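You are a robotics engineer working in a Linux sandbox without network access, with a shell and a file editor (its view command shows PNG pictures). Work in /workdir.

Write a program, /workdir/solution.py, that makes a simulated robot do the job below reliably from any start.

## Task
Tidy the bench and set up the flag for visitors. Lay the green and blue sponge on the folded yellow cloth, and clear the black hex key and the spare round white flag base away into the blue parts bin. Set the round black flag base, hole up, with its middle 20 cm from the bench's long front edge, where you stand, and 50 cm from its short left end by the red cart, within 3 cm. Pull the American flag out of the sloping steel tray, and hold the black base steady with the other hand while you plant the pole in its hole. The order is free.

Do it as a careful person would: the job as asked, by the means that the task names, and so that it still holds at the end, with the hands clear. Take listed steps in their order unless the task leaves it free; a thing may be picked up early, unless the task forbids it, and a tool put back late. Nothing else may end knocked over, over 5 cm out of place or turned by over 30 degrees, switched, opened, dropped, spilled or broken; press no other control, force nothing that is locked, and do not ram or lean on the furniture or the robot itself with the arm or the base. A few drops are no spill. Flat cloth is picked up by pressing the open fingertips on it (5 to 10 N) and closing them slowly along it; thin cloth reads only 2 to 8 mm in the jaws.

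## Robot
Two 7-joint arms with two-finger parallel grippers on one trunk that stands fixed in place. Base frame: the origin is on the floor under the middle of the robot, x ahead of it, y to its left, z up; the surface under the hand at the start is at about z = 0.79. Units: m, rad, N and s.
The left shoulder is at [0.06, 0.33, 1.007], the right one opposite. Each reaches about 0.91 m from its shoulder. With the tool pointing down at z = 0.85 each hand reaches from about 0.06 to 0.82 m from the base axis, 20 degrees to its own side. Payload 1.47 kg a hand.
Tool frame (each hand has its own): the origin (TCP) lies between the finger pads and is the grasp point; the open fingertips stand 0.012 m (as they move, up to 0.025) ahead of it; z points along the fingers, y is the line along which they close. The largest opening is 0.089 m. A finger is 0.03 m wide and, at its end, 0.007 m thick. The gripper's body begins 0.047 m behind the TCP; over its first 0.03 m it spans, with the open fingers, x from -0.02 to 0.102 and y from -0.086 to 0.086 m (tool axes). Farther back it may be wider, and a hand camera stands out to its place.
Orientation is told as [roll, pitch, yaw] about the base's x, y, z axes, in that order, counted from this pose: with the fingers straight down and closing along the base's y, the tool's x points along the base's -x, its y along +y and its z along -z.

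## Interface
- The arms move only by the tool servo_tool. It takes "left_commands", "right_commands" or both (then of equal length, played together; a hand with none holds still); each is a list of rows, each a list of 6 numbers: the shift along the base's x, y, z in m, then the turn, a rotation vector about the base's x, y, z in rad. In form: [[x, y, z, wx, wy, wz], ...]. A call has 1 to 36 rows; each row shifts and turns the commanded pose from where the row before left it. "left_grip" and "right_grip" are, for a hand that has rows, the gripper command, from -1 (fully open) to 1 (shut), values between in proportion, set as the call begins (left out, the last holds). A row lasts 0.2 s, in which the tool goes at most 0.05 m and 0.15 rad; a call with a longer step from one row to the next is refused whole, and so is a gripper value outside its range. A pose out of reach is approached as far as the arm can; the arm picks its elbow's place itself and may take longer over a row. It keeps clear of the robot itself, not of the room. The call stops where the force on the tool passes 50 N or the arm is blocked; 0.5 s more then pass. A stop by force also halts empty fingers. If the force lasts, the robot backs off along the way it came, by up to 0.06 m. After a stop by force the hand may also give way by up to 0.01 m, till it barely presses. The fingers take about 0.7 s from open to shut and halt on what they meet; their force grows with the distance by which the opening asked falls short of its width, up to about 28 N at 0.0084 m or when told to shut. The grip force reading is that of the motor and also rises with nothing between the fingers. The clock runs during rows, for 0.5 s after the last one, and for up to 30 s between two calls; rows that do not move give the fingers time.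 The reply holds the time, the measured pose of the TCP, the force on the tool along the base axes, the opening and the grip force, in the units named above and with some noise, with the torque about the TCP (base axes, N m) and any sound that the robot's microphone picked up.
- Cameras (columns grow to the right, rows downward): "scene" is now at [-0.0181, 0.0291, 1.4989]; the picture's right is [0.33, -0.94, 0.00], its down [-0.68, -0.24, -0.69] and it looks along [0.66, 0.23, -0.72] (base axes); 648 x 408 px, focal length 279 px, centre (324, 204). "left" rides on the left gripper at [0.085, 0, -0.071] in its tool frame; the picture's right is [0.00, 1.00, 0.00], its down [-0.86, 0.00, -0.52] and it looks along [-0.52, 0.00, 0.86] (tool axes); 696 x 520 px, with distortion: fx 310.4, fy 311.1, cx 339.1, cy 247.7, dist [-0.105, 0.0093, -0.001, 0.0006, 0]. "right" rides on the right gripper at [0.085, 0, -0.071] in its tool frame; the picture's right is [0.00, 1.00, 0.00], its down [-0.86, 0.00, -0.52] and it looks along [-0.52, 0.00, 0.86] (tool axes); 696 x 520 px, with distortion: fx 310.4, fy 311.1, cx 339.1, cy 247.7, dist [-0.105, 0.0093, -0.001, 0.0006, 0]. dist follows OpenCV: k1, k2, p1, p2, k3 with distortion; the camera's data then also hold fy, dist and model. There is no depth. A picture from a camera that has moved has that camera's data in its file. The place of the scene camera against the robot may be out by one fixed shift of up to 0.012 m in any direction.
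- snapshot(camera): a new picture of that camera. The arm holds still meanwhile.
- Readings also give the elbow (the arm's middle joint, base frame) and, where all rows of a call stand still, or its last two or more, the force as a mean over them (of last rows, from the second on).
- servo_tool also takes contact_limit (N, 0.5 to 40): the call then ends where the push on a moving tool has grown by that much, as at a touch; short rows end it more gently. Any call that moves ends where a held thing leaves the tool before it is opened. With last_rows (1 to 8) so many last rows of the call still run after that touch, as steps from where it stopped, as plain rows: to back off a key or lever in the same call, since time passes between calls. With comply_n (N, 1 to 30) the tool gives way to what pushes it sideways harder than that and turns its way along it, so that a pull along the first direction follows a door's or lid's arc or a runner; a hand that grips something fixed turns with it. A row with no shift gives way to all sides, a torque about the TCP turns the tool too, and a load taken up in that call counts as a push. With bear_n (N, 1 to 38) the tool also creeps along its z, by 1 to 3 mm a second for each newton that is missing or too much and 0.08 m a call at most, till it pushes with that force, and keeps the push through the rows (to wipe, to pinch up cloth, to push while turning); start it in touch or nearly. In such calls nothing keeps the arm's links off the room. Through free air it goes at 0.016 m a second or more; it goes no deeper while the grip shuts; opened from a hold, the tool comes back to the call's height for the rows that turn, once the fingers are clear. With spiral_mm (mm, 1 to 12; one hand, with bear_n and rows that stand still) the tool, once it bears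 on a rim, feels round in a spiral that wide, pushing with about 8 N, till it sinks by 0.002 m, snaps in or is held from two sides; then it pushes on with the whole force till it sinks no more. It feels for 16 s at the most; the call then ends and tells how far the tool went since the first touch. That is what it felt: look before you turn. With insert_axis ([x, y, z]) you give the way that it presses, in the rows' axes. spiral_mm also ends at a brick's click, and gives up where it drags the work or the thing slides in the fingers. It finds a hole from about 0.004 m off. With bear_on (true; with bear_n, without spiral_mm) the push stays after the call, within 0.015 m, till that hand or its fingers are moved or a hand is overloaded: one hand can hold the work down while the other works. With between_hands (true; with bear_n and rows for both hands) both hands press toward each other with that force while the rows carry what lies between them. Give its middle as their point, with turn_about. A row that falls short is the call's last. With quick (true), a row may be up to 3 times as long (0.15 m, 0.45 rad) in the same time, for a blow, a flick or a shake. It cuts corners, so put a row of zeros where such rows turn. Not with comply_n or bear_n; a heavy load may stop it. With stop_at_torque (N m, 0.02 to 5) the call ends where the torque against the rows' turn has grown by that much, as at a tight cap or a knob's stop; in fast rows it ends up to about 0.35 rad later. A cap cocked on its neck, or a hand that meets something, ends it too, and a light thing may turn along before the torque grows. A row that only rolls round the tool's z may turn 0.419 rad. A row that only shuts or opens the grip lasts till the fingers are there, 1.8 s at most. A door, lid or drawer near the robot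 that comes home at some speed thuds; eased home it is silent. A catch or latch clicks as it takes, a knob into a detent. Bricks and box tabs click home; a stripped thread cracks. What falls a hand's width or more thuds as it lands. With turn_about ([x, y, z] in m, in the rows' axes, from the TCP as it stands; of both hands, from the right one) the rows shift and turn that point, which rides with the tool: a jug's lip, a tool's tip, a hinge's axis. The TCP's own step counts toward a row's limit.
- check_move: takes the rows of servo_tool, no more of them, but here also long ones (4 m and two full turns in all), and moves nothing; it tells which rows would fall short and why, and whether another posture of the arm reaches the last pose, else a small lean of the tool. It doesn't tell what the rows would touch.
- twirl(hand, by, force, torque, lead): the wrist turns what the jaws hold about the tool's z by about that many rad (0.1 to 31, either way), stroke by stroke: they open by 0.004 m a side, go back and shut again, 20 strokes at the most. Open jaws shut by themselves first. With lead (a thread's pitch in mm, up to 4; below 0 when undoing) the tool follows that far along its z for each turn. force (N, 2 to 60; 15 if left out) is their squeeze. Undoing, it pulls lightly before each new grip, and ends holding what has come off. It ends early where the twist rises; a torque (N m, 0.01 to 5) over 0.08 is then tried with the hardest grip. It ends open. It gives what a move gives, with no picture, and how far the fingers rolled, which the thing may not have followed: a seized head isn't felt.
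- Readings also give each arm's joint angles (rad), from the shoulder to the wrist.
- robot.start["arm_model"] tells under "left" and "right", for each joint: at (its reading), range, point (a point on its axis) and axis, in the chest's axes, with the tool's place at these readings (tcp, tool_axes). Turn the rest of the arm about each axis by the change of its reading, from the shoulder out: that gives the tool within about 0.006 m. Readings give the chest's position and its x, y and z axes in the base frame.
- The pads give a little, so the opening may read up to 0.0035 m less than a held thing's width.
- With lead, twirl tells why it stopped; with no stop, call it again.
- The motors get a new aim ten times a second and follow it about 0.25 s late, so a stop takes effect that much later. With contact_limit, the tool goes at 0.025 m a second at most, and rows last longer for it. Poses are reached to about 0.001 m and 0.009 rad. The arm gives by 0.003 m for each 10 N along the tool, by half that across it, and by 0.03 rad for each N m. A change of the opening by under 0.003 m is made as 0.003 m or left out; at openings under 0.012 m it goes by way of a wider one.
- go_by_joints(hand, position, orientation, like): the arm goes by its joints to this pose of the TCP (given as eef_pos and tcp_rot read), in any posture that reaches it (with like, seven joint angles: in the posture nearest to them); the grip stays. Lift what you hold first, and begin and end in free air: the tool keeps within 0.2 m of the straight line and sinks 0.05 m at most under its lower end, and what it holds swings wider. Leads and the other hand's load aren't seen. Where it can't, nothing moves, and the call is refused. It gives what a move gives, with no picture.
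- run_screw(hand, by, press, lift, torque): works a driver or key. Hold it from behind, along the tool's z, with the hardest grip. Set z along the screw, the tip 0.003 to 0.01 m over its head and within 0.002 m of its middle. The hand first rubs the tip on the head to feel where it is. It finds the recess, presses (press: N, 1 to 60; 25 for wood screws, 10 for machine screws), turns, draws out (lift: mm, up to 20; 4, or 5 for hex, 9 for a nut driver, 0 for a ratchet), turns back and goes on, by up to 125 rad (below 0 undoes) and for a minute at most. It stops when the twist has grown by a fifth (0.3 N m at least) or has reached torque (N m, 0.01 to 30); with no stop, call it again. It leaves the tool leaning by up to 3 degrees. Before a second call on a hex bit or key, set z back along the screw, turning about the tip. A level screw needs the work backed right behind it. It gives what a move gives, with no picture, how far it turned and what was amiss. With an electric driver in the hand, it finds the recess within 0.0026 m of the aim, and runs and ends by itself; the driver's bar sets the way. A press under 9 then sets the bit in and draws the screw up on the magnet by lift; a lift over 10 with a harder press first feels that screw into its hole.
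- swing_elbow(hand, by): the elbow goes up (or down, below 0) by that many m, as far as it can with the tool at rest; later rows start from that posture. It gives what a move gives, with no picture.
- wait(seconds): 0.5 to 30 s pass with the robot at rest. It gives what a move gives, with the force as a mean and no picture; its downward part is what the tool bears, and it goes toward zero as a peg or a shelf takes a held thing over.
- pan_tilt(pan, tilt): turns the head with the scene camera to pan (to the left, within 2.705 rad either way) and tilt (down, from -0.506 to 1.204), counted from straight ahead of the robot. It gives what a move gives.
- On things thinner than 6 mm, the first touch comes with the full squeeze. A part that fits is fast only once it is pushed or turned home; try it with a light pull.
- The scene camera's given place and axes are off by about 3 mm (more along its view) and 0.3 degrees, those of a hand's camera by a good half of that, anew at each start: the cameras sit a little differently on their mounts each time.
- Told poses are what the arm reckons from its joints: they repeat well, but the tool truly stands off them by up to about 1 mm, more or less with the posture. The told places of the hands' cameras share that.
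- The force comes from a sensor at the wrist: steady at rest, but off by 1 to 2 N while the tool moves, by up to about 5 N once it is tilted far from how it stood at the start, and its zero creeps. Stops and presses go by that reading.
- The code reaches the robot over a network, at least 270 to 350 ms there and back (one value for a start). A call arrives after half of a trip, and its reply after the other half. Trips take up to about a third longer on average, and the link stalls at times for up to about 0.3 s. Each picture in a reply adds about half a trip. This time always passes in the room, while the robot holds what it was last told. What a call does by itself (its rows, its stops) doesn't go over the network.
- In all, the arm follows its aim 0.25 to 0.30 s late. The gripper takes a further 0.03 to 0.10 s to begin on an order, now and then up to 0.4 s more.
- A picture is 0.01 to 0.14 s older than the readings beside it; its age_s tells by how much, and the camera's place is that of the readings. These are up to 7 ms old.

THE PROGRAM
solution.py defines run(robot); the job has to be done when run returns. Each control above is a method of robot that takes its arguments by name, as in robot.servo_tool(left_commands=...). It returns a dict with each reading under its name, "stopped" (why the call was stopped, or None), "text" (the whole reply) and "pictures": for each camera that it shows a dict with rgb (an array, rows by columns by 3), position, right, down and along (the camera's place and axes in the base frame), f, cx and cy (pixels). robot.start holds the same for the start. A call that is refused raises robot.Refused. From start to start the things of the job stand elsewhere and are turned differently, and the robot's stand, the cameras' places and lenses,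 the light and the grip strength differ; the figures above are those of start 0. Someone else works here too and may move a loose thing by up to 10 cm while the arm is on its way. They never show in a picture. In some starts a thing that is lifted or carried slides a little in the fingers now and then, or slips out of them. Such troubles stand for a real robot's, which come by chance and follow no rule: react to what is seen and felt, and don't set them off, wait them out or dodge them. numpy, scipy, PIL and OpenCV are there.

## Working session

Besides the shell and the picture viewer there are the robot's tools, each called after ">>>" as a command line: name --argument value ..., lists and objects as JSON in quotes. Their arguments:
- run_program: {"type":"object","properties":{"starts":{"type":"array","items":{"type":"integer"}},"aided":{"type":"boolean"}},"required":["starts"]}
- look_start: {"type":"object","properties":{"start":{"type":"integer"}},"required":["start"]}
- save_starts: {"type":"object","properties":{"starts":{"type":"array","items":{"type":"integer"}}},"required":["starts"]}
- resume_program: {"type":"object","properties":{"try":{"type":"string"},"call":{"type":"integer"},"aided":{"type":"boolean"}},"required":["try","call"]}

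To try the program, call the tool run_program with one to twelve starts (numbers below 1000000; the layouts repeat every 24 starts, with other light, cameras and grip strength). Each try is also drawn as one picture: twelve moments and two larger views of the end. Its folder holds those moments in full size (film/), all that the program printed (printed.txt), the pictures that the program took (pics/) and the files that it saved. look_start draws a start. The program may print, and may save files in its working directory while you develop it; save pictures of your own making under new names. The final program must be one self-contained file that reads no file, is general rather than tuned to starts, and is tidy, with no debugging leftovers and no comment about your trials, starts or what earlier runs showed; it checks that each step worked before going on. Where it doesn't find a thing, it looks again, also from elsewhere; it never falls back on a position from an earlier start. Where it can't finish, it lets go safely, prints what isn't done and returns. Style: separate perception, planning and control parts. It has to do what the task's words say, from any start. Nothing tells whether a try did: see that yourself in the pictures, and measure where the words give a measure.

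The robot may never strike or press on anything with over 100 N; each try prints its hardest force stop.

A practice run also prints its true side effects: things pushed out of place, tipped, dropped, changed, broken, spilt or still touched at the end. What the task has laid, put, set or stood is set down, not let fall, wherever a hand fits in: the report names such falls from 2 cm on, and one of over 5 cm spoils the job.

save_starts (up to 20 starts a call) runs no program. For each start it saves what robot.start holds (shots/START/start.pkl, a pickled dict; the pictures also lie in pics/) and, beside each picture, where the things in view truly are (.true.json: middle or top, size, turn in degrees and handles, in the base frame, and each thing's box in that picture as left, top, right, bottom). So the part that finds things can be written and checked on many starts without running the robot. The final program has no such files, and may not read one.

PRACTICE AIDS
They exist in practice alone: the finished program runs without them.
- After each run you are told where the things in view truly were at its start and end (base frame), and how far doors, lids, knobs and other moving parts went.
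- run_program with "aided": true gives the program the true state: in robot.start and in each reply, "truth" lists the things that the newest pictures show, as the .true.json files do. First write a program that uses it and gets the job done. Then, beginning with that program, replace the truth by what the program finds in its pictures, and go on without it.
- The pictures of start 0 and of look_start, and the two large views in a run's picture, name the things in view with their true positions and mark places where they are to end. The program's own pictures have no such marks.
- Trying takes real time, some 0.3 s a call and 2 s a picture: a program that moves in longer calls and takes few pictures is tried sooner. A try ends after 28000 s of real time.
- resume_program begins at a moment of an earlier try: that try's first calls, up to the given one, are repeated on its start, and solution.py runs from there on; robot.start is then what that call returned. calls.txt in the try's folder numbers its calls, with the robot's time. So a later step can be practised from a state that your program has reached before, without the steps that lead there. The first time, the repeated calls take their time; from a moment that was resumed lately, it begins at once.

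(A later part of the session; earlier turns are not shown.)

```bash
cd /workdir; sed -n 296,610p src/p5_job.py
```

```text
        choices = [(side, stance) for side in self.free_hands()
                   for stance in self.stances(side, Hand(opening), self.room(side, (name,), True), options)[:1]]
        return min(choices, key=lambda choice: choice[1].cost, default=(None, None))

    def sponge_pushes(self, awkward):
        """The stances that tip a sponge on edge over, or else those that draw an awkward one toward the front."""
        place, bench, room = self.scene.places["sponge"], self.scene.bench, self.room("left", ("sponge",), True)
        side = self.scene.on_edge("sponge") and self.aim(place.point, self.free_hands())
        options = toppling_options(place, self.scene.green_side(self.view(side)), bench, room) if side else []
        return sponge_drag_options(place, bench, room) if awkward and not options else options

    def push_sponge(self, options):
        """Sets the shut fingertips down on the sponge or beside it, and moves them along. False if no hand can."""
        side, stance = self.best_hand("sponge", 0.0, options)
        if side is None:
            return False
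        dev_plan("drag", side, stance)  #DEV
        self.failed.append(stance)
        self.go_to(side, stance, 0.0)
        if self.body.glide(side, stance.point + UP * 0.018, step=0.004, limit=4):
            self.body.glide(side, stance.point - UP * 0.006, step=0.001, limit=3.5)
            self.body.shift(side, stance.target, step=0.004, limit=8)
        self.body.glide(side, stance.point + stance.back, step=0.005, limit=6)
        return True

    def carry(self, side, targets):
        """Takes what a hand holds to over one of the targets, low above the bench where it can. Tells the setting."""
        body, arm, hold = self.body, self.body.arms[side], self.body.holds[side]
        settings = self.settings(side, hold, targets, body.joints(side))
        if not settings:
            raise Mishap(f"there is no room to set {WORDS[hold.name]} down")
        self.park(other(side))
        room, floor = self.room(side), hold.point[2] - hold.place.point[2] + BENCH_Z
        for setting in distinct(settings)[:6] if body.pose(side)[0][2] < floor + 0.145 else ():
            route = setting.cost < settings[0].cost + 1.5 and low_route(
                arm, body.hand(side), room, self.scene.bench, body.pose(side), setting, floor)
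            dev_log("route", route and np.round((route[0][:, 2] - floor) * 100).astype(int))  #DEV
            if route and can_follow(arm, self.room(side, ("trunk",)), body.joints(side), *route):
                dev_plan(hold.name + " low", side, setting)  #DEV
                if body.carry_along(side, *route):
                    dev_log("arrived at", body.joints(side).round(2))  #DEV
                    return setting
                break
        dev_plan(hold.name + " HIGH", side, settings[0])  #DEV
        self.rise(side)
        self.approach(side, settings[0])
        return settings[0]

    def lower(self, side, setting):
        """Lowers what a hand holds till it rests, and lets go. False if it meets something on the way."""
        body, hold = self.body, self.body.holds[side]
        above = np.r_[setting.point[:2], body.pose(side)[0][2]]
        body.glide(side, above, setting.axes)
        if body.glide(side, setting.point + UP * 0.025, step=0.004, limit=4):
            body.glide(side, setting.point - UP * 0.006, step=0.0015, limit=2.5)
        dev_log("set down at", round(body.pose(side)[0][2] - setting.point[2], 4))  #DEV
        if body.pose(side)[0][2] > setting.point[2] + 0.021:
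            self.failed.append(setting)
            body.glide(side, above, step=0.008)
            return False
        body.let_go(side, jaws_for(hold.name, hold.place).release)
        body.shift(side, UP * 0.03, step=0.01)
        body.glide(side, setting.point + setting.back)
        return True

    def hold_again(self, side, hold, view):
        """Grips the sponge again if it has come up with the open hand, its foam caught on a finger."""
        point = self.body.pose(side)[0]
        place = hold.name == "sponge" and FINDERS["sponge"].find(
            view, self.scene.bench, around(point, 0.06), (point - hold.point + hold.place.point)[2])
        dev_log("hanging", place and round(place.quality, 2))  #DEV
        if place and place.quality > 0.55:
            self.body.grip(side, 0.8 * hold.place.form[1])
            self.body.holds[side] = hold if self.body.grips(side) else None
        return self.body.holds[side] is not None

    def put(self, side, relay):
        """Sets down what a hand holds, and looks where it lies: where it belongs,
        or on a free spot if it is to go by way of one or if the cloth or the bin isn't as it was."""
        hold = self.body.holds[side]
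        name, home = hold.name, None if relay else HOMES[hold.name]
        for _ in range(4):
            setting = self.carry(side, self.free_spots(name) if relay else self.targets(name))
            view = home and self.view(side)
            if not (home and self.scene.is_gone(home, view)) and self.lower(side, setting):
                view = self.view(side)
                if not self.hold_again(side, hold, view):
                    return self.check_setting(view, hold, setting.target, home)
            elif home:
                self.review_supports(view)
                self.put(side, relay=True)
                return self.search(home, setting.target.point)
        raise Mishap(f"{WORDS[name]} could not be set down")

    def check_setting(self, view, hold, target, home):
        """Finds a thing that was just let go. Low in the bin it may be out of sight."""
        stayed = home is None or not self.scene.is_gone(home, view)
        if not stayed:
            self.search(home, target.point)
        if stayed and self.notice([hold.name], [view], around(target.point, 0.06)):
            return
        if stayed and home == "bin":
            self.scene.places[hold.name] = replace(target, form=hold.place.form)
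        else:
            self.search(hold.name, target.point)

    def clear_hands(self):
        """After a mishap: sets down what is held and raises the hands off the bench."""
        for side in SIDES:
            while isinstance(self.body.holds[side], Hold):
                with suppress(Slip):
                    self.put(side, relay=True)
            if self.body.holds[side] is None and self.body.width(side) < 0.01:
                self.body.grip(side, 0.02)
            self.rise(side)

    def bring(self, name, anew=False):
        """Brings a thing to where it belongs, even if it is moved or slips. If it fell there, it is set down anew."""
        last_seen, relays, dead_ends = None, 0, 0
        for tries in range(12):
            for needed in filter(None, (HOMES[name], name)):
                if needed not in self.scene.places:
                    self.search(needed, last_seen)
            home = self.scene.is_home(name)
            wanted = anew or not self.scene.is_home(name, neatly=tries < 3)
            plan = wanted and self.plan_move(name, relays < 2 and not home)
            if home and not plan:
                return
            awkward = not home and (not plan or plan[1].cost > 4 and tries < 4)
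            pushed = name == "sponge" and self.push_sponge(self.sponge_pushes(awkward))
            if pushed or not plan:
                dead_ends += not pushed
                if dead_ends > 1:
                    raise Mishap(f"no hand can get at {WORDS[name]}")
                self.search(name, self.scene.places[name].point)
                continue
            (side, grasp, relay), anew = plan, False
            dev_plan(name, side, grasp, relay)  #DEV
            try:
                if self.take(side, name, grasp):
                    relays += relay
                    self.put(side, relay)
            except Mishap as mishap:
                print(f"With {WORDS[name]}: {mishap}.")
                last_seen, anew = np.r_[self.body.pose(side)[0][:2], BENCH_Z], isinstance(mishap, Slip)
                self.failed.append(grasp)
                self.clear_hands()
        raise Mishap("too many tries failed")


class Planter(Tidier):
    """Taking the flag with the left hand, and planting it while the right one holds the base."""

    def __init__(self, robot):
        super().__init__(robot)
        self.flag_left_tray = False
        self.planted = None
        self.skews = 0

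    def park(self, side):
        if isinstance(self.body.holds[side], Pole):
            for stance in self.stances(side, self.body.hand(side), self.room(side, alone=True),
                                       waiting_options(self.body.arms[side]), near=self.body.joints(side))[:1]:
                return self.travel(side, stance.joints)
        return super().park(side)

    def targets(self, name):
        """The black base goes to its goal, or a little aside where that leaves the hands more room to plant."""
        if name != "black":
            return super().targets(name)
        spots = []
        for spot, cost in spots_near(self.scene.goal(), 0.014, 0.8, 8):
            plan = self.plan_planting(*usual_hold(), Place(spot))
            spots.append((spot, cost + (plan[0] if plan else 10)))
        least = min(cost for _, cost in spots)
        return turned_every_way([(spot, cost - least) for spot, cost in spots])

    def free_spots(self, name):
        """The flag is laid with its heavy end away from the bench's front edge, best where the left hand gets it."""
        if name != "flag":
            return super().free_spots(name)
        hand, room, spots = Hand(jaws_for("flag").meet), self.room("left", ("flag",), True), []
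        for spot, cost in super().free_spots(name):
            if np.cos(spot.yaw - self.scene.bench.yaw) > -0.1:
                grasps = self.stances("left", hand, room, lifting_options(Pole.lying(spot), for_planting=True))
                spots.append((spot, cost + (grasps[0].cost if grasps else 10)))
        return spots

    def check_setting(self, view, hold, target, home):
        if hold.name != "flag":
            super().check_setting(view, hold, target, home)

    def close_view(self, side):
        """A view for the pole, which stands in front of everything but the camera's own hand."""
        return self.balanced(View(self.body.picture(side), self.body.own_hand(side), self.gains[side]))

    def find_pole(self, outlooks, guess, reach, lean):
        """A standing pole near the guess, from two views at least half a radian apart; None if there is none."""
        planes = []
        for hand, bearing in outlooks:
            side = self.aim(guess.at(0.09), [hand], [bearing], (54, 45, 62), 0.27)
            plane = side and sight_pole(self.close_view(side), guess, (0.035, 0.15), reach, lean)
            if plane is None:
                continue
            for earlier in reversed(planes):
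                if abs(earlier[:3] @ plane[:3]) < 0.88:
                    return pole_in([earlier, plane], guess)
            planes.append(plane)
        return None

    def sight_flag(self, target, bearings):
        """Looks toward a point. Gives the sight in a list, which is empty unless it shows stripes."""
        side = self.aim(target, self.free_hands(), bearings, (12, 25, -5), 0.43)
        sight = side and FlagSight(self.view(side), self.scene)
        dev_log("stripes", bearings[:1], side, sight and sight.stripes)  #DEV
        return [sight] if sight and sight.stripes is not None else []

    def search_flag(self):
        """Finds the fallen flag's stripes and, if it can, its pole. The arms keep above the height to which that
        may lean."""
        scene, known = self.scene, self.scene.flag_solids
        scene.flag_solids = known + [scene.bench.to_base(LOW_OVER_BENCH)]
        try:
            for bearings, spot in itertools.product(SIDES_TO_LOOK_FROM, FLAG_LOOKOUTS):
                sights, pole = self.sight_flag(scene.bench.to_base(spot), bearings), None
                for bearing in TOWARD_STRIPES:
                    if sights and not pole:
                        sights = (sights + self.sight_flag(find_stripes(sights), [bearing]))[-3:]
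                        pole = find_fallen_flag(sights)
                if len(sights) > 1 and find_stripes(sights)[2] < BENCH_Z + 0.26:
                    known, self.flag_left_tray = pole.parts() if pole else [], True
                    return find_stripes(sights), pole
            raise Mishap("the flag was not found")
        finally:
            scene.flag_solids = known

    def plan_planting(self, held, axes, place, near=None):
        """The cost and a stance for each hand at the base, for a pole held so in a hand with these axes; or None."""
        room = self.room("right", ("black", "flag"), True)
        steadyings = self.stances("right", Hand(BASE_OPENING), room, steadying_options(place), thorough=True)
        plantings = self.stances("left", Hand(2 * POLE_RADIUS, held.spheres()[5:]), room,
                                 planting_options(held, axes, place, room), thorough=True, near=near)
        return pair_up(self.body.arms, held, steadyings, plantings)

    def pole_grasp(self, pole, options, opening):
        """The grasp on a pole from which the left arm best gets on to planting it; None if it reaches none."""
        place = self.scene.places.get("black", Place(self.scene.goal()))
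        plan = self.plan_planting(pole.into(options[0].point, options[0].axes), options[0].axes, place)
        grasps = self.stances("left", Hand(opening), self.room("left", ("flag",), True), options,
                              near=plan and plan[2].joints)
        return grasps[0] if grasps else None

    def approach_pole(self, side, pole, grasp, opening, span):
        """Brings a hand near the pole and looks at a span of it. Tells where the pole is, and the corrected grasp."""
        dev_plan("pole", side, grasp)  #DEV
        self.go_to(side, grasp, opening)
        plane = sight_pole(self.close_view(side), pole, span, 0.012, 0.08)
        if plane is None:
            self.failed.append(grasp)
            raise Mishap("the pole is not where it seemed to be")
        seen, distance = pole_in([plane], pole), (grasp.point - pole.tip) @ pole.axis
        return seen, replace(grasp, point=grasp.point + seen.at(distance) - pole.at(distance))

    def pull_flag(self, pole):
        """Pulls the flag out of the tray along its pole, and takes it out from over the tray."""
        body, grasp = self.body, self.pole_grasp(pole, pole_options(pole), POLE_OPENING)
        if grasp is None:
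            raise Mishap("the flag is out of reach")
        dev_pole("in tray", pole)  #DEV
        pole, grasp = self.approach_pole("left", pole, grasp, POLE_OPENING, (0.04, 0.14))
        try:
            if body.glide("left", grasp.point, step=0.004, limit=3):
                body.grip("left", 0.0)
            if not body.grips("left") or body.width("left") > jaws_for("flag").widest:
                raise Mishap("the pole could not be gripped")
            body.holds["left"] = pole.into(*body.pose("left"))
            if not body.shift("left", pole.axis * 0.06, step=0.004, limit=12):
                raise Mishap("the pole could not be pulled out")
            self.scene.flag_solids, self.flag_left_tray = [], True
            body.shift("left", -0.14 * heading(self.scene.bench.yaw + 0.4), step=0.015)
        except Mishap:
            self.failed.append(grasp)
            body.let_go("left", POLE_OPENING)
            body.shift("left", grasp.back, step=0.005, limit=6)
            raise

    def lift_flag(self, side, pole, grasp):
        """Picks the fallen flag up; one that leans steeply is drawn out along its pole."""
        body = self.body
        pole, grasp = self.approach_pole(side, pole, grasp, jaws_for("flag").meet, (0.005, 0.12))
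        if not (self.descend(side, "flag", grasp) and self.close_on(side, "flag", grasp)):
            self.failed.append(grasp)
            body.glide(side, grasp.point + grasp.back)
            raise Mishap("the pole could not be picked up")
        body.holds[side], self.scene.flag_solids = pole.into(*body.pose(side)), []
        body.shift(side, 0.05 * (pole.axis if pole.axis[2] > 0.4 else UP), step=0.004, limit=10)

    def recover_flag(self, pole):
        """Picks the fallen flag up. Where the left hand can't take it as it needs it, it is moved instead.
        False if no hand gets at the pole."""
        opening = jaws_for("flag").meet
        grasp = self.pole_grasp(pole, lifting_options(pole, for_planting=True), opening)
        if grasp:
            self.lift_flag("left", pole, grasp)
            self.rise("left")
            return True
        side, grasp = self.best_hand("flag", opening, lifting_options(pole, for_planting=False))
        if side:
            self.lift_flag(side, pole, grasp)
            self.lay_flag_down()
        return bool(side)

    def pinch_flag(self, stripes):
        """Pinches the flag's cloth and lifts it. Tells with which hand."""
        body, normal = self.body, self.scene.normal_under(stripes)
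```

```bash
cd /workdir; grep -l "NO WAY\|no free way\|ASTRAY\|Traceback" runs/079_*/log.txt runs/079_*/printed.txt; python3 dev/sum.py 079 | cut -c1-220
```

```text
===== 360
[  2]sponge/l 0.79; [ 11]sponge low/l 0.2; dn 0.0073; [ 23]key/l 0.06; [ 33]key low/l 3.08; dn -0.0068; [ 45]ERR key -3. -16.7; [ 45]black/l 0.3; [ 53]black low/l 0.19; dn 0.0001; [ 63]white/l 0.04; [ 71]white low/l 0.92
  !![143] PRINT The bench is tidy and the flag stands.

===== 361
[  2]sponge/l 0.81; [ 11]sponge low/l 0.29; dn 0.0055; [ 25]key/l 0.03; [ 35]key low/l 2.8; dn -0.0071; [ 47]ERR key 28. 6.5; [ 47]black/r 0.0; [ 57]black low/r 0.09; dn 0.0001; [ 66]white/l 0.31; [ 75]white low/l 1.12; 
  !![150] PRINT The bench is tidy and the flag stands.

===== 362
[  3]sponge/l 0.9; [ 12]sponge low/l 0.3; dn 0.0065; [ 27]key/l 0.08; [ 33]rate key 0.640545027; [ 37]key low/l 2.99; 
  !![ 39]    servo l  p [0.4776 0.STOP stopped in row 6 (left hand): the held thing left the tool; the commanded pose is now the measured one
; 
  !![ 41] PRINT With the hex key: the left hand lost what it held.
; [ 44]key/l 0.04; [ 54]key low/l 2.78; dn -0.0064; [ 66]no key; [ 66]black/l 0.0; [ 72]rate black 0.3523406; [ 76]black/l 0.0; [ 84]black low/l 0.04; dn 0.0001; [ 93]white/l 0.3; [102]white low/l 1.17; dn 0.0085; [120]p
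  !![188] PRINT The bench is tidy and the flag stands.

===== 363
[  2]sponge/l 3.53; [ 12]sponge low/l 0.53; dn 0.0064; [ 26]key/l 0.02; [ 38]key low/l 2.74; dn -0.0063; [ 50]ERR key -22.9 4.7; [ 50]black/r 0.0; [ 60]black low/r 0.11; dn 0.0003; [ 69]white/l 0.28; [ 76]rate white 0.72
  !![174] PRINT The bench is tidy and the flag stands.

===== 364
[  3]sponge/l 0.81; [ 12]sponge low/l 0.28; dn 0.006; [ 26]key/l 0.06; [ 36]key low/l 2.94; dn -0.0068; [ 48]ERR key -28.2 -2.1; [ 48]black/l 0.0; [ 54]rate black 0.7371704; [ 56]black low/l 0.12; dn 0.0001; [ 65]white/l
  !![162] PRINT The bench is tidy and the flag stands.

===== 365
[  2]sponge/l 0.56; [ 11]sponge low/l 0.36; dn 0.0056; [ 28]key/l 0.02; [ 38]key low/l 2.91; dn -0.0019; [ 51]ERR key 8.5 21.; [ 51]black/l 0.0; [ 57]rate black 0.6891371; [ 59]black low/l 0.12; dn 0.0004; [ 68]white/l 0
  !![ 87]    servo l  p [0.5846 0.STOP stopped in row 9 (left hand): the held thing left the tool; the commanded pose is now the measured one
; 
  !![ 89] PRINT With the white base: the left hand lost what it held.
; [ 92]white/l 0.01; [ 99]rate white 0.6943432; [101]white low/l 0.95; dn 0.0092; [119]pole/l 1.25; [127]steady/r 0.19; [127]plant/l 1.03; taps 3 depth 24; [178]rate white 0.7392519; 
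  !![179] PRINT The bench is tidy and the flag stands.

===== 366
[  3]sponge/l 0.03; [ 11]sponge low/l 0.15; dn 0.0034; [ 23]key/l 0.26; [ 33]key low/l 2.8; dn -0.0061; [ 43]black/l 0.0; [ 51]black low/l 0.21; dn 0.0; [ 60]white/l 0.3; [ 67]rate white 0.7; [ 69]white low/l 0.99; dn 0.
  !![142] PRINT The bench is tidy and the flag stands.

===== 374
[  3]sponge/l 0.78; [ 12]sponge low/l 0.29; dn 0.0069; [ 27]key/l 0.36; [ 33]rate key -0.25280985; [ 35]key/r 1.47; [ 45]rate key 0.702278614; [ 49]key low/r 3.72; dn -0.0052; [ 63]no key; [ 63]black/l 0.07; [ 74]black l
  !![194] PRINT The bench is tidy and the flag stands.

===== 375
[  2]sponge/l 0.13; [ 12]sponge low/l 0.39; dn 0.0046; [ 24]key/r 0.15; [ 36]key low/r 2.86; dn -0.0058; [ 49]no key; [ 49]black/r 0.0; [ 55]rate black 0.6442941; [ 57]black low/r 0.24; 
  !![ 58]    servo r  p [ 0.5286 -STOP stopped in row 5 (right hand): the held thing left the tool; the commanded pose is now the measured one
; 
  !![ 60] PRINT With the black base: the right hand lost what it held.
; [ 63]black/r 0.0; [ 71]black low/r 0.34; dn 0.0022; [ 81]white/l 0.03; [ 91]white low/l 0.99; dn 0.0091; [112]pole/l 1.16; [120]steady/r 1.26; [120]plant/l 0.79; 
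  !![121]    go_by l  p [ 0.4953 -STOP stopped (left hand): the held thing left the tool; the commanded pose is now the measured one
; 
  !![122]    servo l {'left_grip':STOP stopped in row 1 (left hand): the held thing left the tool; the commanded pose is now the measured one
; 
  !![123] PRINT With the flag: the left hand lost what it held.
; [134]pole/l 1.82; [144]steady/r 1.26; [144]plant/l 1.21; taps 3 depth 24; 
  !![196] PRINT The bench is tidy and the flag stands.

===== 378
[  3]sponge/l 0.92; [ 12]sponge low/l 0.41; dn 0.0057; [ 24]key/l 0.06; [ 34]key low/l 2.75; dn -0.0065; [ 45]ERR key 10. 37.5; [ 45]black/l 0.0; [ 53]black low/l 0.07; dn 0.0001; [ 62]white/l 0.02; [ 71]white low/l 0.92
  !![ 72]    servo l  p [0.5703 0.STOP stopped in row 9 (left hand): the held thing left the tool; the commanded pose is now the measured one
; 
  !![ 74] PRINT With the white base: the left hand lost what it held.
; [ 78]white/l 0.01; [ 87]white low/l 0.91; dn 0.009; [105]pole/l 0.82; [113]steady/r 0.17; [113]plant/l 0.62; taps 3 depth 24; 
  !![218]['heard: thud']
; [233]pole/r 2.32; [245]flag low/r 2.18; dn -0.0018; [269]pole/l 2.48; [280]steady/r 0.2; [280]plant/l 3.26; taps 3 depth 24; 
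  !![335] PRINT The bench is tidy and the flag stands.

===== 383
[  2]sponge/r 1.25; [ 11]sponge low/r 0.3; dn 0.0065; [ 26]key/r 0.14; [ 36]key low/r 2.96; dn -0.0057; [ 49]ERR key -3.7 17.3; [ 49]black/r 0.0; [ 57]black low/r 0.08; dn -0.0001; [ 66]white/l 0.41; [ 74]rate white 0.59
  !![195] PRINT With the flag: no hand can get at the flag.
; 
  !![201]['heard: thud']
; [205]pole/l 2.91; [215]steady/r 0.17; [215]plant/l 2.44; 
  !![221] PRINT With the flag: the black base has moved.
; [221]steady/r 0.17; [221]plant/l 0.2; taps 3 depth 24; 
  !![272] PRINT The bench is tidy and the flag stands.

===== 399
[  0]ERR bin 8.1 1.3; [  2]sponge/l 0.13; [ 11]sponge low/l 0.35; dn 0.0044; [ 23]key/r 0.14; [ 31]rate key -0.27720057; [ 33]ERR key -10. 6.5; [ 33]key/r 0.05; [ 36]no key; [ 43]key low/r 2.91; [ 48]rate bin 0.747539692
  !![ 52] PRINT With the hex key: the right hand lost what it held.
; [ 55]no key; [ 57]no key; [ 60]no key; [ 63]no key; [ 65]no key; [ 69]no key; [ 72]black/r 0.0; [ 80]black low/r 0.07; dn -0.0001; [ 90]white/l 0.29; [100]white low/l 1.03; dn 0.0093; [122]pole/l 0.85; [130]steady/r 0.
  !![182] PRINT The bench is tidy and the flag stands.
```

```bash
cd /workdir; cat dev/lg.sh; bash dev/lg.sh 079_start383 200 | tail -90
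```

```text
#!/bin/bash
# short log of a run folder (default: newest)
d=${1:-$(ls -d /workdir/runs/* | tail -1)}; [ -d "$d" ] || d=$(ls -d /workdir/runs/$1* | tail -1)
grep -vE "^\[ *[0-9]+\] +(servo|go_by|snap|wait)|^\[  0\] seen|route" $d/log.txt | sed -E 's/ x \[[^]]*\] back \[[^]]*\]//' | cut -c1-${2:-190}
[110] pole held [ 0.5162 -0.1729  0.8818] [-0.0016 -0.0327  0.9995] centre [ 0.516  -0.1775  1.0207] truth ([0.515, -0.177, 1.02], 2) [0.517, -0.175, 0.797]
[115] base in sight 0.7916666666666666
[115] base line -0.0006 peak 2.67
[115] base line 0.0028 peak 3.21
[115] base line 0.0001 peak 1.48
[115] base line -0.0004 peak 1.78
[115] seen black [ 0.5181 -0.1742  0.79  ] yaw 0 q 0.92 None err [ 0.1 -0.2] tyaw -75.0 tilt 0
[119] pole line rival 0.0 0.0395 0.6 seen 0.066 off 0.0002 slope 0.003
[119] pole line rival 0.0 0.0261 0.64 seen 0.041 off -0.0003 slope -0.001
[119] pole held [ 0.5186 -0.1741  0.8323] [ 0.0041 -0.0018  1.    ] centre [ 0.5192 -0.1743  0.9713] truth ([0.517, -0.174, 0.971], 0) [0.518, -0.174, 0.797]
[121] tap [-3.7111  2.408   0.7932]
[123] pole line rival 0.0 0.032 0.64 seen 0.05 off 0.0003 slope -0.001
[125] tap [ 3.8236 -2.3437  1.0724]
[127] pole line rival 0.0 0.0305 0.67 seen 0.046 off 0.0 slope 0.011
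[129] tap [ 0.4341 -0.4263  0.899 ]
[131] pole line rival 0.0 0.0312 0.66 seen 0.048 off -0.0002 slope -0.015
[133] tap [ 0.0514  0.0971 -4.9437]
[134] depth 0.02422019175618062 True
[144] pole line rival 0.0011 0.0029 0.03 seen 0.115 off 0.0039 slope -0.027
[148] pole line rival 0.0 0.0005 0.07 seen 0.008 off 0.0208 slope -0.021
[150] pole line rival 0.0 0.0002 0.33 seen -0.001 off 0.0216 slope -0.028
[154] pole line rival 0.0 0.0 0.05 seen -0.0 off 0.0272 slope 0.126
[157] pole line rival 0.0 0.0009 0.03 seen 0.03 off -0.0249 slope 0.167
[161] pole line rival 0.0 -0.0033 -0.06 seen 0.056 off 0.0199 slope 0.107
[161] pole standing [ 0.5185 -0.1745  0.7987] [-0.0043  0.0023  1.    ] centre [ 0.5179 -0.1742  0.9377] truth ([0.532, -0.332, 0.946], 49) [0.53, -0.185, 0.797]
[164] stripes [0.] right None
[166] stripes [0.] right None
[169] stripes [0.] right None
[172] stripes [0.] right None
[174] stripes [0.] right None
[177] stripes [0.] left [0.6627 0.3338 0.82  ]
[179] stripes [-0.9] left None
[179] fallen fit 1 0.0 [4]
[181] stripes [0.9] left None
[181] fallen fit 1 0.0 [4]
[183] stripes [-1.9] left None
[183] fallen fit 1 0.0 [4]
[185] stripes [1.9] left None
[185] fallen fit 1 0.0 [4]
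[187] stripes [0.0] left None
[187] fallen fit 1 0.0 [4]
[189] stripes [3.141592653589793] left None
[189] fallen fit 1 0.0 [4]
[192] stripes [-1.4] left None
[192] fallen fit 1 0.0 [4]
[195] stripes [1.4] left [0.6992 0.4193 0.82  ]
[195] fallen fit 2 0.0 [4, 2]
[195] PRINT With the flag: no hand can get at the flag.
[198] stripes [0.] right None
[200] stripes [0.] right None
[202] stripes [0.] right [ 0.6448 -0.0472  0.82  ]
[205] stripes [-0.9] left [ 0.6426 -0.046   0.82  ]
[205] fallen fit 2 2.91 [10, 8]
[205] pole fallen [ 0.4203 -0.0521  0.7942] [0.8988 0.4382 0.0124] centre [0.5452 0.0088 0.796 ] truth ([0.546, 0.008, 0.793], 90) [0.53, -0.185, 0.797]
[205] PLAN pole left  cost 2.91 [ 0.5171 -0.0049  0.8196] z [-0.59 -0.29 -0.75] q [ 0.05  0.84  0.62  1.14  0.16  1.66 -2.12]
[208] pole line rival 0.0001 0.0522 0.45 seen 0.115 off -0.0009 slope 0.006
[215] PLAN steady right  cost 0.17 [ 0.5171 -0.176   0.837 ] z [-0.37  0.63 -0.68] q [-0.04  0.48 -0.05  1.65  0.66  1.57  0.75]
[215] PLAN plant left  cost 2.44 [ 0.5267 -0.1531  0.9054] z [-0.37 -0.64 -0.67] q [ 0.63  0.72 -0.38  1.16  1.06  1.58  1.19]
[220] seen black [ 0.5289 -0.1824  0.79  ] yaw 0 q 0.75 None err [-1.1  2.6] tyaw -80.0 tilt 0
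[221] PRINT With the flag: the black base has moved.
[221] PLAN steady right  cost 0.17 [ 0.5304 -0.185   0.837 ] z [-0.37  0.63 -0.68] q [-0.07  0.53 -0.03  1.58  0.65  1.6   0.76]
[221] PLAN plant left  cost 0.2 [ 0.5399 -0.1621  0.9054] z [-0.37 -0.64 -0.67] q [ 0.59  0.8  -0.35  1.04  1.06  1.59  1.23]
[227] seen black [ 0.5294 -0.1829  0.79  ] yaw 0 q 0.86 None err [-0.6  2.1] tyaw -80.0 tilt 0
[230] pole line rival 0.003 0.0462 0.7 seen 0.066 off 0.0012 slope -0.01
[230] pole line rival 0.0027 0.0369 0.56 seen 0.066 off 0.0018 slope 0.016
[230] tip 0.71 0.0005 00000000000000000000000157002560000006777777777777666667777777777777666666
[230] pole held [ 0.5295 -0.1842  0.8831] [-0.0173 -0.0067  0.9998] centre [ 0.5271 -0.1852  1.0221] truth ([0.527, -0.184, 1.021], 1) [0.53, -0.185, 0.797]
[235] base in sight 0.7916666666666666
[235] base line 0.001 peak 2.88
[235] base line 0.0044 peak 3.97
[235] base line -0.0001 peak 1.89
[235] base line -0.0004 peak 2.18
[235] seen black [ 0.5307 -0.1874  0.79  ] yaw 0 q 0.75 None err [ 0.7 -0.4] tyaw -68.0 tilt 0
[239] pole line rival 0.0 0.0374 0.57 seen 0.066 off -0.0005 slope 0.01
[239] pole line rival 0.0 0.0249 0.62 seen 0.04 off -0.0003 slope -0.005
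[239] pole held [ 0.5303 -0.1858  0.8322] [ 0.0084 -0.0072  0.9999] centre [ 0.5314 -0.1868  0.9712] truth ([0.53, -0.185, 0.971], 0) [0.531, -0.187, 0.797]
[241] tap [-1.7671  2.8095  0.5953]
[243] pole line rival 0.0 0.0305 0.63 seen 0.048 off -0.0002 slope 0.0
[245] tap [ 2.5698 -3.1538  0.7954]
[247] pole line rival 0.0 0.0291 0.65 seen 0.044 off 0.0002 slope -0.002
[249] tap [-0.8444 -0.1292 -5.4227]
[250] depth 0.024291807970946988 True
[261] pole line rival 0.0024 0.0486 0.42 seen 0.115 off 0.0008 slope -0.002
[265] pole line rival 0.0005 0.0642 0.56 seen 0.115 off 0.004 slope 0.04
[265] pole standing [ 0.5302 -0.1868  0.7985] [-0.023   0.0347  0.9991] centre [ 0.527  -0.182   0.9373] truth ([0.528, -0.183, 0.937], 2) [0.531, -0.187, 0.797]
[268] rate bin 0.9379634653644421
[268] rate sponge 0.9492729117348664
[271] rate bin 0.9312845303867403
[271] rate white 0.8908413648605347
[272] PRINT The bench is tidy and the flag stands.
```

```bash
cd /workdir; awk '/^\[13[2-9]\]|^\[14[0-9]\]|^\[15[0-9]\]|^\[16[01]\]/' runs/079_start383/log.txt | cut -c1-260
```

```text
[132]    servo l  p [ 0.5167 -0.1629  0.9342] w 0.0047 gf 25.9 F [-0.4  0.  -1.5] t 323.3 cpu 46  
[133]    servo l {'contact_limit': 2} p [ 0.5164 -0.1629  0.9254] w 0.0047 gf 26.0 F [-0.5 -0.1 -1.3] t 326.2 cpu 46  
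[133] tap [ 0.0514  0.0971 -4.9437]
[134]    servo l {'contact_limit': 5} p [ 0.5168 -0.1631  0.907 ] w 0.0047 gf 26.5 F [-0.4  0.2 -0.7] t 330.3 cpu 46 STOP stopped in row 17 (left hand): the force on the tool changed by as much as was asked; the commanded pose now lies on the row's line, as fa
[134] depth 0.02422019175618062 True
[135]    servo l {'left_grip': 0.24} p [ 0.5168 -0.1631  0.907 ] w 0.034 gf 0.1 F [-0.5  0.3 -1.4] t 332.1 cpu 46  
[136]    servo l  p [ 0.5166 -0.1112  0.9365] w 0.034 gf 0.1 F [-0.6  0.1 -1.6] t 334.6 cpu 46  
[137]    servo l  p [ 0.5153 -0.0792  0.989 ] w 0.034 gf 0.2 F [-0.7 -0.1 -1.5] t 336.4 cpu 46  
[138]    servo r {'right_grip': -0.03} p [ 0.5184 -0.1747  0.8374] w 0.046 gf 0.1 F [0.3 0.5 0.6] t 338.4 cpu 46  
[139]    servo r  p [ 0.5378 -0.1854  0.8496] w 0.046 gf 0.1 F [-0.2  0.7  0.4] t 340.4 cpu 46  
[140]    servo r  p [ 0.5658 -0.2023  0.9172] w 0.046 gf 0.1 F [-0.1  0.6  0.5] t 342.3 cpu 47  
[141]    go_by r  p [ 0.5125 -0.5915  1.208 ] w 0.046 gf 0.1 F [-0.2 -0.3  0. ] t 346.3 cpu 48  
[142]    go_by r  p [ 0.3302 -0.5709  1.1572] w 0.046 gf 0.0 F [ 0.1 -0.2 -0.2] t 349.2 cpu 48  
[143]    go_by l  p [ 0.4332 -0.0671  1.0076] w 0.034 gf 0.0 F [-0.8  0.3 -0.8] t 351.5 cpu 48  
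[144]    snap left
[144] pole line rival 0.0011 0.0029 0.03 seen 0.115 off 0.0039 slope -0.027
[145]    go_by l  p [0.5527 0.2428 1.0765] w 0.034 gf 0.1 F [-0.2  0.4 -0.1] t 354.9 cpu 48  
[146]    go_by l  p [0.33   0.5702 1.1571] w 0.034 gf 0.1 F [0.  0.  0.1] t 357.3 cpu 48  
[147]    go_by r  p [ 0.4774 -0.3229  0.9849] w 0.046 gf 0.1 F [0.6 1.  0.5] t 359.5 cpu 48  
[148]    snap right
[148] pole line rival 0.0 0.0005 0.07 seen 0.008 off 0.0208 slope -0.021
[149]    go_by r  p [ 0.4224 -0.295   0.985 ] w 0.046 gf 0.1 F [0.4 0.8 0.3] t 361.8 cpu 48  
[150]    snap right
[150] pole line rival 0.0 0.0002 0.33 seen -0.001 off 0.0216 slope -0.028
[151]    go_by r  p [ 0.3301 -0.571   1.1571] w 0.046 gf 0.0 F [-0.5  0.  -0.2] t 364.9 cpu 49  
[152]    go_by l  p [0.5582 0.3918 1.0978] w 0.034 gf 0.0 F [0.3 0.8 0.9] t 367.3 cpu 49  
[153]    go_by l  p [ 0.3823 -0.1016  0.984 ] w 0.034 gf 0.0 F [-0.5  1.1 -0.2] t 369.5 cpu 49  
[154]    snap left
[154] pole line rival 0.0 0.0 0.05 seen -0.0 off 0.0272 slope 0.126
[155]    go_by l  p [ 0.4446 -0.0099  0.9429] w 0.034 gf 0.0 F [-0.2  0.3  0. ] t 372.9 cpu 49  
[156]    go_by l  p [ 0.4921 -0.0227  0.9847] w 0.034 gf 0.0 F [-0.5  0.3 -1.6] t 375.6 cpu 49  
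[157]    snap left
[157] pole line rival 0.0 0.0009 0.03 seen 0.03 off -0.0249 slope 0.167
[158]    go_by l  p [0.5381 0.2615 1.0849] w 0.034 gf 0.1 F [-0.8  0.2 -1.1] t 378.3 cpu 49  
[159]    go_by l  p [0.3302 0.5702 1.1569] w 0.034 gf 0.0 F [-0.2 -0.3  0.2] t 380.5 cpu 49  
[160]    go_by r  p [ 0.5536 -0.3238  0.9845] w 0.046 gf 0.0 F [0.5 1.2 0.5] t 382.5 cpu 49  
[161]    snap right
[161] pole line rival 0.0 -0.0033 -0.06 seen 0.056 off 0.0199 slope 0.107
[161] pole standing [ 0.5185 -0.1745  0.7987] [-0.0043  0.0023  1.    ] centre [ 0.5179 -0.1742  0.9377] truth ([0.532, -0.332, 0.946], 49) [0.53, -0.185, 0.797]
```

```bash
cd /workdir; awk '/^\[1[3-9][0-9]\]|^\[2[0-3][0-9]\]/' runs/079_start378/log.txt | cut -c1-260 | head -190
```

```text
[130]    snap right
[130] pole line rival 0.0 0.0403 0.61 seen 0.066 off -0.0003 slope 0.002
[130] pole line rival 0.0 0.0323 0.7 seen 0.046 off 0.0003 slope -0.001
[130] pole held [0.461  0.0772 0.8322] [0.0069 0.0018 1.    ] centre [0.4619 0.0774 0.9712] truth ([0.462, 0.076, 0.97], 0) [0.462, 0.076, 0.797]
[131]    servo l  p [0.4588 0.0895 0.937 ] w 0.0047 gf 26.0 F [ 0.  -0.4  0. ] t 317.2 cpu 45  
[132]    servo l {'contact_limit': 2} p [0.4588 0.0896 0.93  ] w 0.0047 gf 25.9 F [ 0.  -0.5  0. ] t 320.0 cpu 45 STOP stopped in row 9 (left hand): the force on the tool changed by as much as was asked; the commanded pose now lies on the row's line, as far al
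[132] tap [-3.3278  1.839   1.8819]
[133]    servo l  p [0.4589 0.0897 0.9333] w 0.0047 gf 26.3 F [ 0.  -0.4 -0.1] t 321.1 cpu 45  
[134]    snap right
[134] pole line rival 0.0 0.0337 0.63 seen 0.053 off -0.0002 slope -0.01
[135]    servo l  p [0.4658 0.0855 0.9331] w 0.0047 gf 25.7 F [ 0.2 -0.5  0. ] t 323.7 cpu 45  
[136]    servo l {'contact_limit': 2} p [0.4657 0.0856 0.9299] w 0.0047 gf 26.5 F [ 0.5 -0.3  0.6] t 325.7 cpu 45 STOP stopped in row 5 (left hand): the force on the tool changed by as much as was asked; the commanded pose now lies on the row's line, as far al
[136] tap [ 3.7103 -2.4742  1.7943]
[137]    servo l  p [0.4655 0.0856 0.9331] w 0.0047 gf 25.9 F [ 0.3 -0.3 -0.2] t 326.8 cpu 45  
[138]    snap right
[138] pole line rival 0.0 0.0364 0.75 seen 0.048 off -0.0002 slope -0.0
[139]    servo l  p [0.4624 0.0871 0.9324] w 0.0047 gf 26.1 F [ 0.  -0.3 -0.3] t 328.7 cpu 45  
[140]    servo l {'contact_limit': 2} p [0.4623 0.0869 0.9238] w 0.0047 gf 25.7 F [ 0.2 -0.3  0.1] t 331.7 cpu 45  
[140] tap [-0.2981 -0.0835 -4.3867]
[141]    servo l {'contact_limit': 5} p [0.4623 0.0867 0.9059] w 0.0047 gf 26.3 F [-0.3 -0.1  0.6] t 335.5 cpu 46 STOP stopped in row 15 (left hand): the force on the tool changed by as much as was asked; the commanded pose now lies on the row's line, as far a
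[141] depth 0.0241007624727555 True
[142]    servo l {'left_grip': 0.24} p [0.4623 0.0867 0.9059] w 0.0341 gf 0.0 F [ 0.  -0.4  0.3] t 337.4 cpu 46  
[143]    servo l  p [0.4617 0.1377 0.9358] w 0.0341 gf 0.0 F [ 0.2 -0.2 -0.2] t 340.0 cpu 46  
[144]    servo l  p [0.4651 0.1674 0.9899] w 0.0341 gf 0.0 F [-0.1 -0.3  0. ] t 341.9 cpu 46  
[145]    servo r {'right_grip': -0.03} p [0.4682 0.0725 0.8381] w 0.0459 gf 0.1 F [ 1.3 -0.6  0. ] t 344.0 cpu 46  
[146]    servo r  p [0.4873 0.0612 0.8499] w 0.0459 gf 0.1 F [ 1.2 -0.4 -0.1] t 346.1 cpu 46  
[147]    servo r  p [0.5153 0.0457 0.9167] w 0.0459 gf 0.2 F [ 1.  -0.5 -0.2] t 348.0 cpu 46  
[148]    go_by r  p [ 0.5757 -0.1373  0.9953] w 0.0459 gf 0.2 F [ 0.9 -0.1 -0.1] t 349.9 cpu 46  
[149]    go_by r  p [ 0.3289 -0.5701  1.1575] w 0.0459 gf 0.0 F [0.  0.2 0.3] t 352.0 cpu 46  
[150]    go_by l  p [0.3772 0.1847 1.0086] w 0.0341 gf 0.0 F [ 0.2 -0.3  0.4] t 354.0 cpu 46  
[151]    snap left
[151] pole line rival 0.0 0.0028 0.05 seen 0.061 off -0.0202 slope 0.021
[152]    go_by l  p [0.3297 0.5705 1.1565] w 0.0341 gf 0.0 F [-0.2 -0.2  0.5] t 357.9 cpu 46  
[153]    go_by r  p [ 0.4209 -0.0708  0.9856] w 0.0459 gf 0.1 F [ 0.5  0.1 -1. ] t 360.6 cpu 46  
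[154]    snap right
[154] pole line rival 0.0 0.0 0.06 seen -0.0 off -0.0288 slope -0.143
[155]    go_by r  p [ 0.377  -0.0293  1.0086] w 0.0459 gf 0.0 F [ 0.   0.3 -0.5] t 363.6 cpu 46  
[156]    snap right
[156] pole line rival 0.0 0.0047 0.16 seen 0.029 off -0.0211 slope 0.031
[157]    go_by r  p [ 0.4908 -0.237   1.0872] w 0.0459 gf 0.0 F [-0.2  0.5 -0.3] t 366.8 cpu 46  
[158]    go_by r  p [ 0.3303 -0.5697  1.157 ] w 0.0459 gf 0.0 F [ 0.1 -0.1  0.2] t 369.9 cpu 46  
[159]    go_by l  p [0.2706 0.3145 1.0991] w 0.0341 gf 0.0 F [ 0.  -0.1  0.1] t 375.6 cpu 49  
[160]    go_by l  p [0.3964 0.1135 0.9808] w 0.0341 gf 0.1 F [ 0.3 -0.1  0.1] t 378.1 cpu 49  
[161]    snap left
[161] pole line rival 0.0 0.0002 0.33 seen -0.002 off -0.0215 slope -0.016
[162]    go_by l  p [0.3122 0.1671 1.1414] w 0.0341 gf 0.0 F [0.1 0.  0.1] t 383.8 cpu 52  
[163]    go_by l  p [0.4358 0.2283 0.9856] w 0.0341 gf 0.0 F [0.1 0.  0.1] t 388.8 cpu 52  
[164]    snap left
[164] pole line rival 0.0 0.0005 0.01 seen 0.075 off 0.0186 slope -0.065
[165]    go_by l  p [0.3296 0.5703 1.1573] w 0.0341 gf 0.0 F [ 0.  -0.3  0.3] t 391.9 cpu 52  
[166]    go_by r  p [ 0.4128 -0.1322  1.1238] w 0.0459 gf 0.1 F [ 1.1 -0.2 -0.7] t 395.7 cpu 53  
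[167]    go_by r  p [ 0.4994 -0.0831  0.9635] w 0.0459 gf 0.0 F [ 1.3 -0.2 -0.4] t 397.5 cpu 53  
[168]    snap right
[168] pole line rival 0.0 -0.0004 -0.01 seen 0.042 off 0.0205 slope 0.047
[168] pole standing [0.462  0.0774 0.7997] [ 0.0011 -0.0002  1.    ] centre [0.4621 0.0774 0.9387] truth ([0.506, -0.087, 0.941], 31) [0.462, 0.076, 0.797]
[169]    go_by r  p [ 0.412  -0.1319  1.124 ] w 0.0459 gf 0.0 F [ 1.1 -0.4 -0.6] t 400.5 cpu 54  
[170]    go_by r  p [ 0.3293 -0.5699  1.1569] w 0.0459 gf 0.1 F [ 0.1 -0.1  0.3] t 403.1 cpu 54  
[171]    go_by l  p [0.5836 0.1427 1.0987] w 0.0341 gf 0.1 F [0.  0.  0.3] t 406.1 cpu 54  
[172]    snap left
[172] stripes [0.] left None
[173]    go_by l  p [0.6101 0.0201 1.0979] w 0.0341 gf 0.1 F [ 0.1 -0.2  0.1] t 411.4 cpu 54  
[174]    snap left
[174] stripes [0.] left None
[175]    go_by l  p [0.4704 0.422  1.0976] w 0.0341 gf 0.0 F [ 0.  -0.2  0.6] t 415.1 cpu 56  
[176]    snap left
[176] stripes [0.] left None
[177]    go_by l  p [0.5477 0.1198 1.0984] w 0.0341 gf 0.1 F [ 0.1 -0.2  0.4] t 418.5 cpu 57  
[178]    snap left
[178] stripes [0.] left None
[179]    go_by l  p [0.6579 0.3358 1.0605] w 0.0341 gf 0.0 F [ 0.  -0.1  0.1] t 422.3 cpu 58  
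[180]    snap left
[180] stripes [0.] left None
[181]    go_by l  p [0.5725 0.5992 1.098 ] w 0.0341 gf 0.2 F [-0.1 -0.4  0. ] t 426.3 cpu 59  
[182]    snap left
[182] stripes [0.] left None
[183]    go_by l  p [0.3299 0.5697 1.1568] w 0.0341 gf 0.1 F [-0.1 -0.3  0.4] t 431.5 cpu 60  
[184]    go_by r  p [ 0.5265 -0.3345  1.0985] w 0.0459 gf 0.1 F [0.3 0.  0.1] t 433.6 cpu 60  
[185]    snap right
[185] stripes [0.] right None
[186]    go_by r  p [ 0.3297 -0.5702  1.1569] w 0.0459 gf 0.0 F [ 0.2 -0.1  0.6] t 437.0 cpu 61  
[187]    go_by l  p [0.5657 0.5425 1.2393] w 0.0341 gf 0.1 F [-0.4 -0.1 -0.1] t 440.6 cpu 61  
[188]    snap left
[188] stripes [0.] left None
[189]    go_by l  p [0.3302 0.5697 1.157 ] w 0.0341 gf 0.0 F [-0.2  0.   0.3] t 445.2 cpu 61  
[190]    go_by r  p [ 0.4408 -0.0616  1.0986] w 0.0459 gf 0.1 F [ 0.3  0.1 -0.1] t 449.1 cpu 62  
[191]    snap right
[191] stripes (0.9,) right [0.6129 0.34   0.97  ]
[192]    go_by r  p [ 0.3296 -0.5702  1.1575] w 0.0459 gf 0.1 F [ 0.  -0.2  0.4] t 454.2 cpu 63  
[193]    go_by l  p [0.4868 0.4992 1.2399] w 0.0341 gf 0.0 F [ 0.1 -0.5 -0.1] t 457.4 cpu 63  
[194]    snap left
[194] stripes [-0.9] left None
[194] fallen fit 1 0.0 [0]
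[195]    go_by l  p [0.4867 0.1808 1.2399] w 0.0341 gf 0.1 F [ 0.  -0.2  0. ] t 463.6 cpu 63  
[196]    snap left
[196] stripes [0.9] left None
[196] fallen fit 1 0.0 [0]
[197]    go_by l  p [0.6167 0.3509 1.2021] w 0.0341 gf 0.1 F [0.1 0.2 0.2] t 469.2 cpu 64  
[198]    snap left
[198] stripes [-1.9] left None
[198] fallen fit 1 0.0 [0]
[199]    go_by l  p [0.6167 0.3298 1.202 ] w 0.0341 gf 0.1 F [-0.2 -0.4  0.1] t 474.3 cpu 65  
[200]    snap left
[200] stripes [1.9] left None
[200] fallen fit 1 0.0 [0]
[201]    go_by l  p [0.4756 0.3399 1.2781] w 0.0341 gf 0.2 F [-0.1 -0.2  0.2] t 478.7 cpu 66  
[202]    snap left
[202] stripes [0.0] left None
[202] fallen fit 1 0.0 [0]
[203]    go_by l  p [0.6249 0.34   1.2022] w 0.0341 gf 0.0 F [-0.2 -0.3  0.2] t 484.2 cpu 66  
[204]    snap left
[204] stripes [3.141592653589793] left None
[204] fallen fit 1 0.0 [0]
[205]    go_by l  p [0.592  0.464  1.1646] w 0.0341 gf 0.1 F [ 0.3 -0.7 -0.3] t 488.1 cpu 67  
[206]    snap left
[206] stripes [-1.4] left None
[206] fallen fit 1 0.0 [0]
[207]    go_by l  p [0.5915 0.2166 1.1652] w 0.0341 gf 0.0 F [ 0.2 -0.3  0.4] t 493.8 cpu 68  
[208]    snap left
[208] stripes [1.4] left None
[208] fallen fit 1 0.0 [0]
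[209]    go_by l  p [0.3299 0.57   1.1568] w 0.0341 gf 0.1 F [ 0.1 -0.2  0.3] t 497.8 cpu 69  
[210]    go_by r  p [ 0.655  -0.2337  1.0983] w 0.0459 gf 0.0 F [0.1 0.2 0.1] t 501.0 cpu 69  
[211]    snap right
[211] stripes (0.9,) right None
[212]    go_by r  p [ 0.3287 -0.5696  1.1567] w 0.0459 gf 0.2 F [-0.1  0.3  0.3] t 505.4 cpu 69  
[213]    go_by l  p [0.5173 0.1651 1.0984] w 0.0341 gf 0.0 F [ 0.2 -0.4  0.2] t 507.9 cpu 69  
[214]    snap left
[214] stripes (0.9,) left None
[215]    go_by l  p [0.3298 0.5706 1.157 ] w 0.0341 gf 0.1 F [-0.2 -0.3  0. ] t 511.9 cpu 70  
[216]    go_by r  p [ 0.455  -0.1327  1.0981] w 0.0459 gf 0.1 F [ 0.1  0.1 -0.1] t 515.4 cpu 70  
[217]    snap right
[217] stripes (0.9,) right [0.6229 0.2605 0.97  ]
[218]    go_by r  p [ 0.3291 -0.5697  1.1571] w 0.0459 gf 0.2 F [0.1 0.2 0.6] t 520.1 cpu 71  ['heard: thud']
[219]    go_by l  p [0.4971 0.4189 1.2397] w 0.0341 gf 0.1 F [ 0.1 -0.3 -0.1] t 523.4 cpu 71  
[220]    snap left
[220] stripes [-0.9] left [ 0.4503 -0.3983  0.82  ]
[220] fallen fit 2 0.0 [0, 4]
[221]    go_by l  p [0.3298 0.5704 1.1573] w 0.0341 gf 0.0 F [ 0.3 -0.5  0.3] t 528.0 cpu 72  
[222]    go_by r  p [ 0.3423 -0.0992  1.3317] w 0.0459 gf 0.0 F [-0.2  0.3  0. ] t 532.1 cpu 72  
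[223]    snap right
[223] stripes [0.9] right None
[223] fallen fit 2 0.0 [0, 4]
[224]    go_by r  p [ 0.3292 -0.5702  1.1572] w 0.0459 gf 0.0 F [0.1 0.3 0.7] t 537.2 cpu 72  
[225]    go_by l  p [0.5094 0.1777 1.2565] w 0.0341 gf 0.1 F [ 0.3 -0.5 -0.3] t 540.1 cpu 72  
[226]    snap left
[226] stripes [-1.9] left [ 0.4502 -0.4072  0.82  ]
[226] fallen fit 3 0.0 [0, 4, 5]
[227]    go_by l  p [0.33   0.57   1.1572] w 0.0341 gf 0.0 F [ 0.2 -0.5  0.5] t 544.2 cpu 73  
[228]    go_by r  p [ 0.5203 -0.11    1.2615] w 0.0459 gf 0.1 F [0.5 0.2 0.2] t 547.4 cpu 73  
[229]    snap right
[229] stripes [1.9] right None
[229] fallen fit 3 0.0 [0, 4, 5]
[230]    go_by r  p [ 0.329  -0.5702  1.1571] w 0.0459 gf 0.0 F [-0.3  0.1  0.5] t 552.0 cpu 74  
[231]    go_by l  p [0.4819 0.3246 1.2307] w 0.0341 gf 0.0 F [ 0.4 -0.2  0.2] t 554.6 cpu 74  
[232]    go_by l  p [0.4014 0.0087 1.2855] w 0.0341 gf 0.1 F [-0.1 -0.2 -0.1] t 557.1 cpu 74  
[233]    snap left
[233] stripes [0.0] left [ 0.4455 -0.4109  0.82  ]
[233] fallen fit 3 2.64 [4, 5, 17]
[233] pole fallen [ 0.599  -0.5903  0.7885] [-0.3491  0.937   0.0134] centre [ 0.5504 -0.4601  0.7903] truth ([0.547, -0.45, 0.793], 90) [0.462, 0.076, 0.797]
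[233] PLAN pole right  cost 2.32 [ 0.5509 -0.4613  0.8196] z [ 0.23 -0.62 -0.75] x [-0.26  0.7  -0.66] back [0.   0.   0.11] q [-0.07  0.04  0.02  2.25 -1.    0.8  -1.27]
[234]    go_by l  p [0.482  0.325  1.2309] w 0.0341 gf 0.0 F [ 0.2 -0.5  0.3] t 561.5 cpu 75  
[235]    go_by l  p [0.3299 0.5707 1.157 ] w 0.0341 gf 0.1 F [ 0.1 -0.3  0.1] t 563.9 cpu 75  
[236]    servo r {'right_grip': 0.42} p [ 0.3297 -0.5696  1.1571] w 0.026 gf 0.0 F [-0.1  0.2  0.5] t 566.1 cpu 75  
[237]    go_by r  p [ 0.4117 -0.5032  1.1546] w 0.026 gf 0.0 F [-0.7 -0.3  1.2] t 568.7 cpu 76  
[238]    go_by r  p [ 0.5507 -0.461   0.9297] w 0.026 gf 0.0 F [-0.7  0.   1.5] t 570.7 cpu 76  
[239]    snap right
[239] pole line rival 0.0054 0.053 0.46 seen 0.115 off 0.0023 slope -0.0
```

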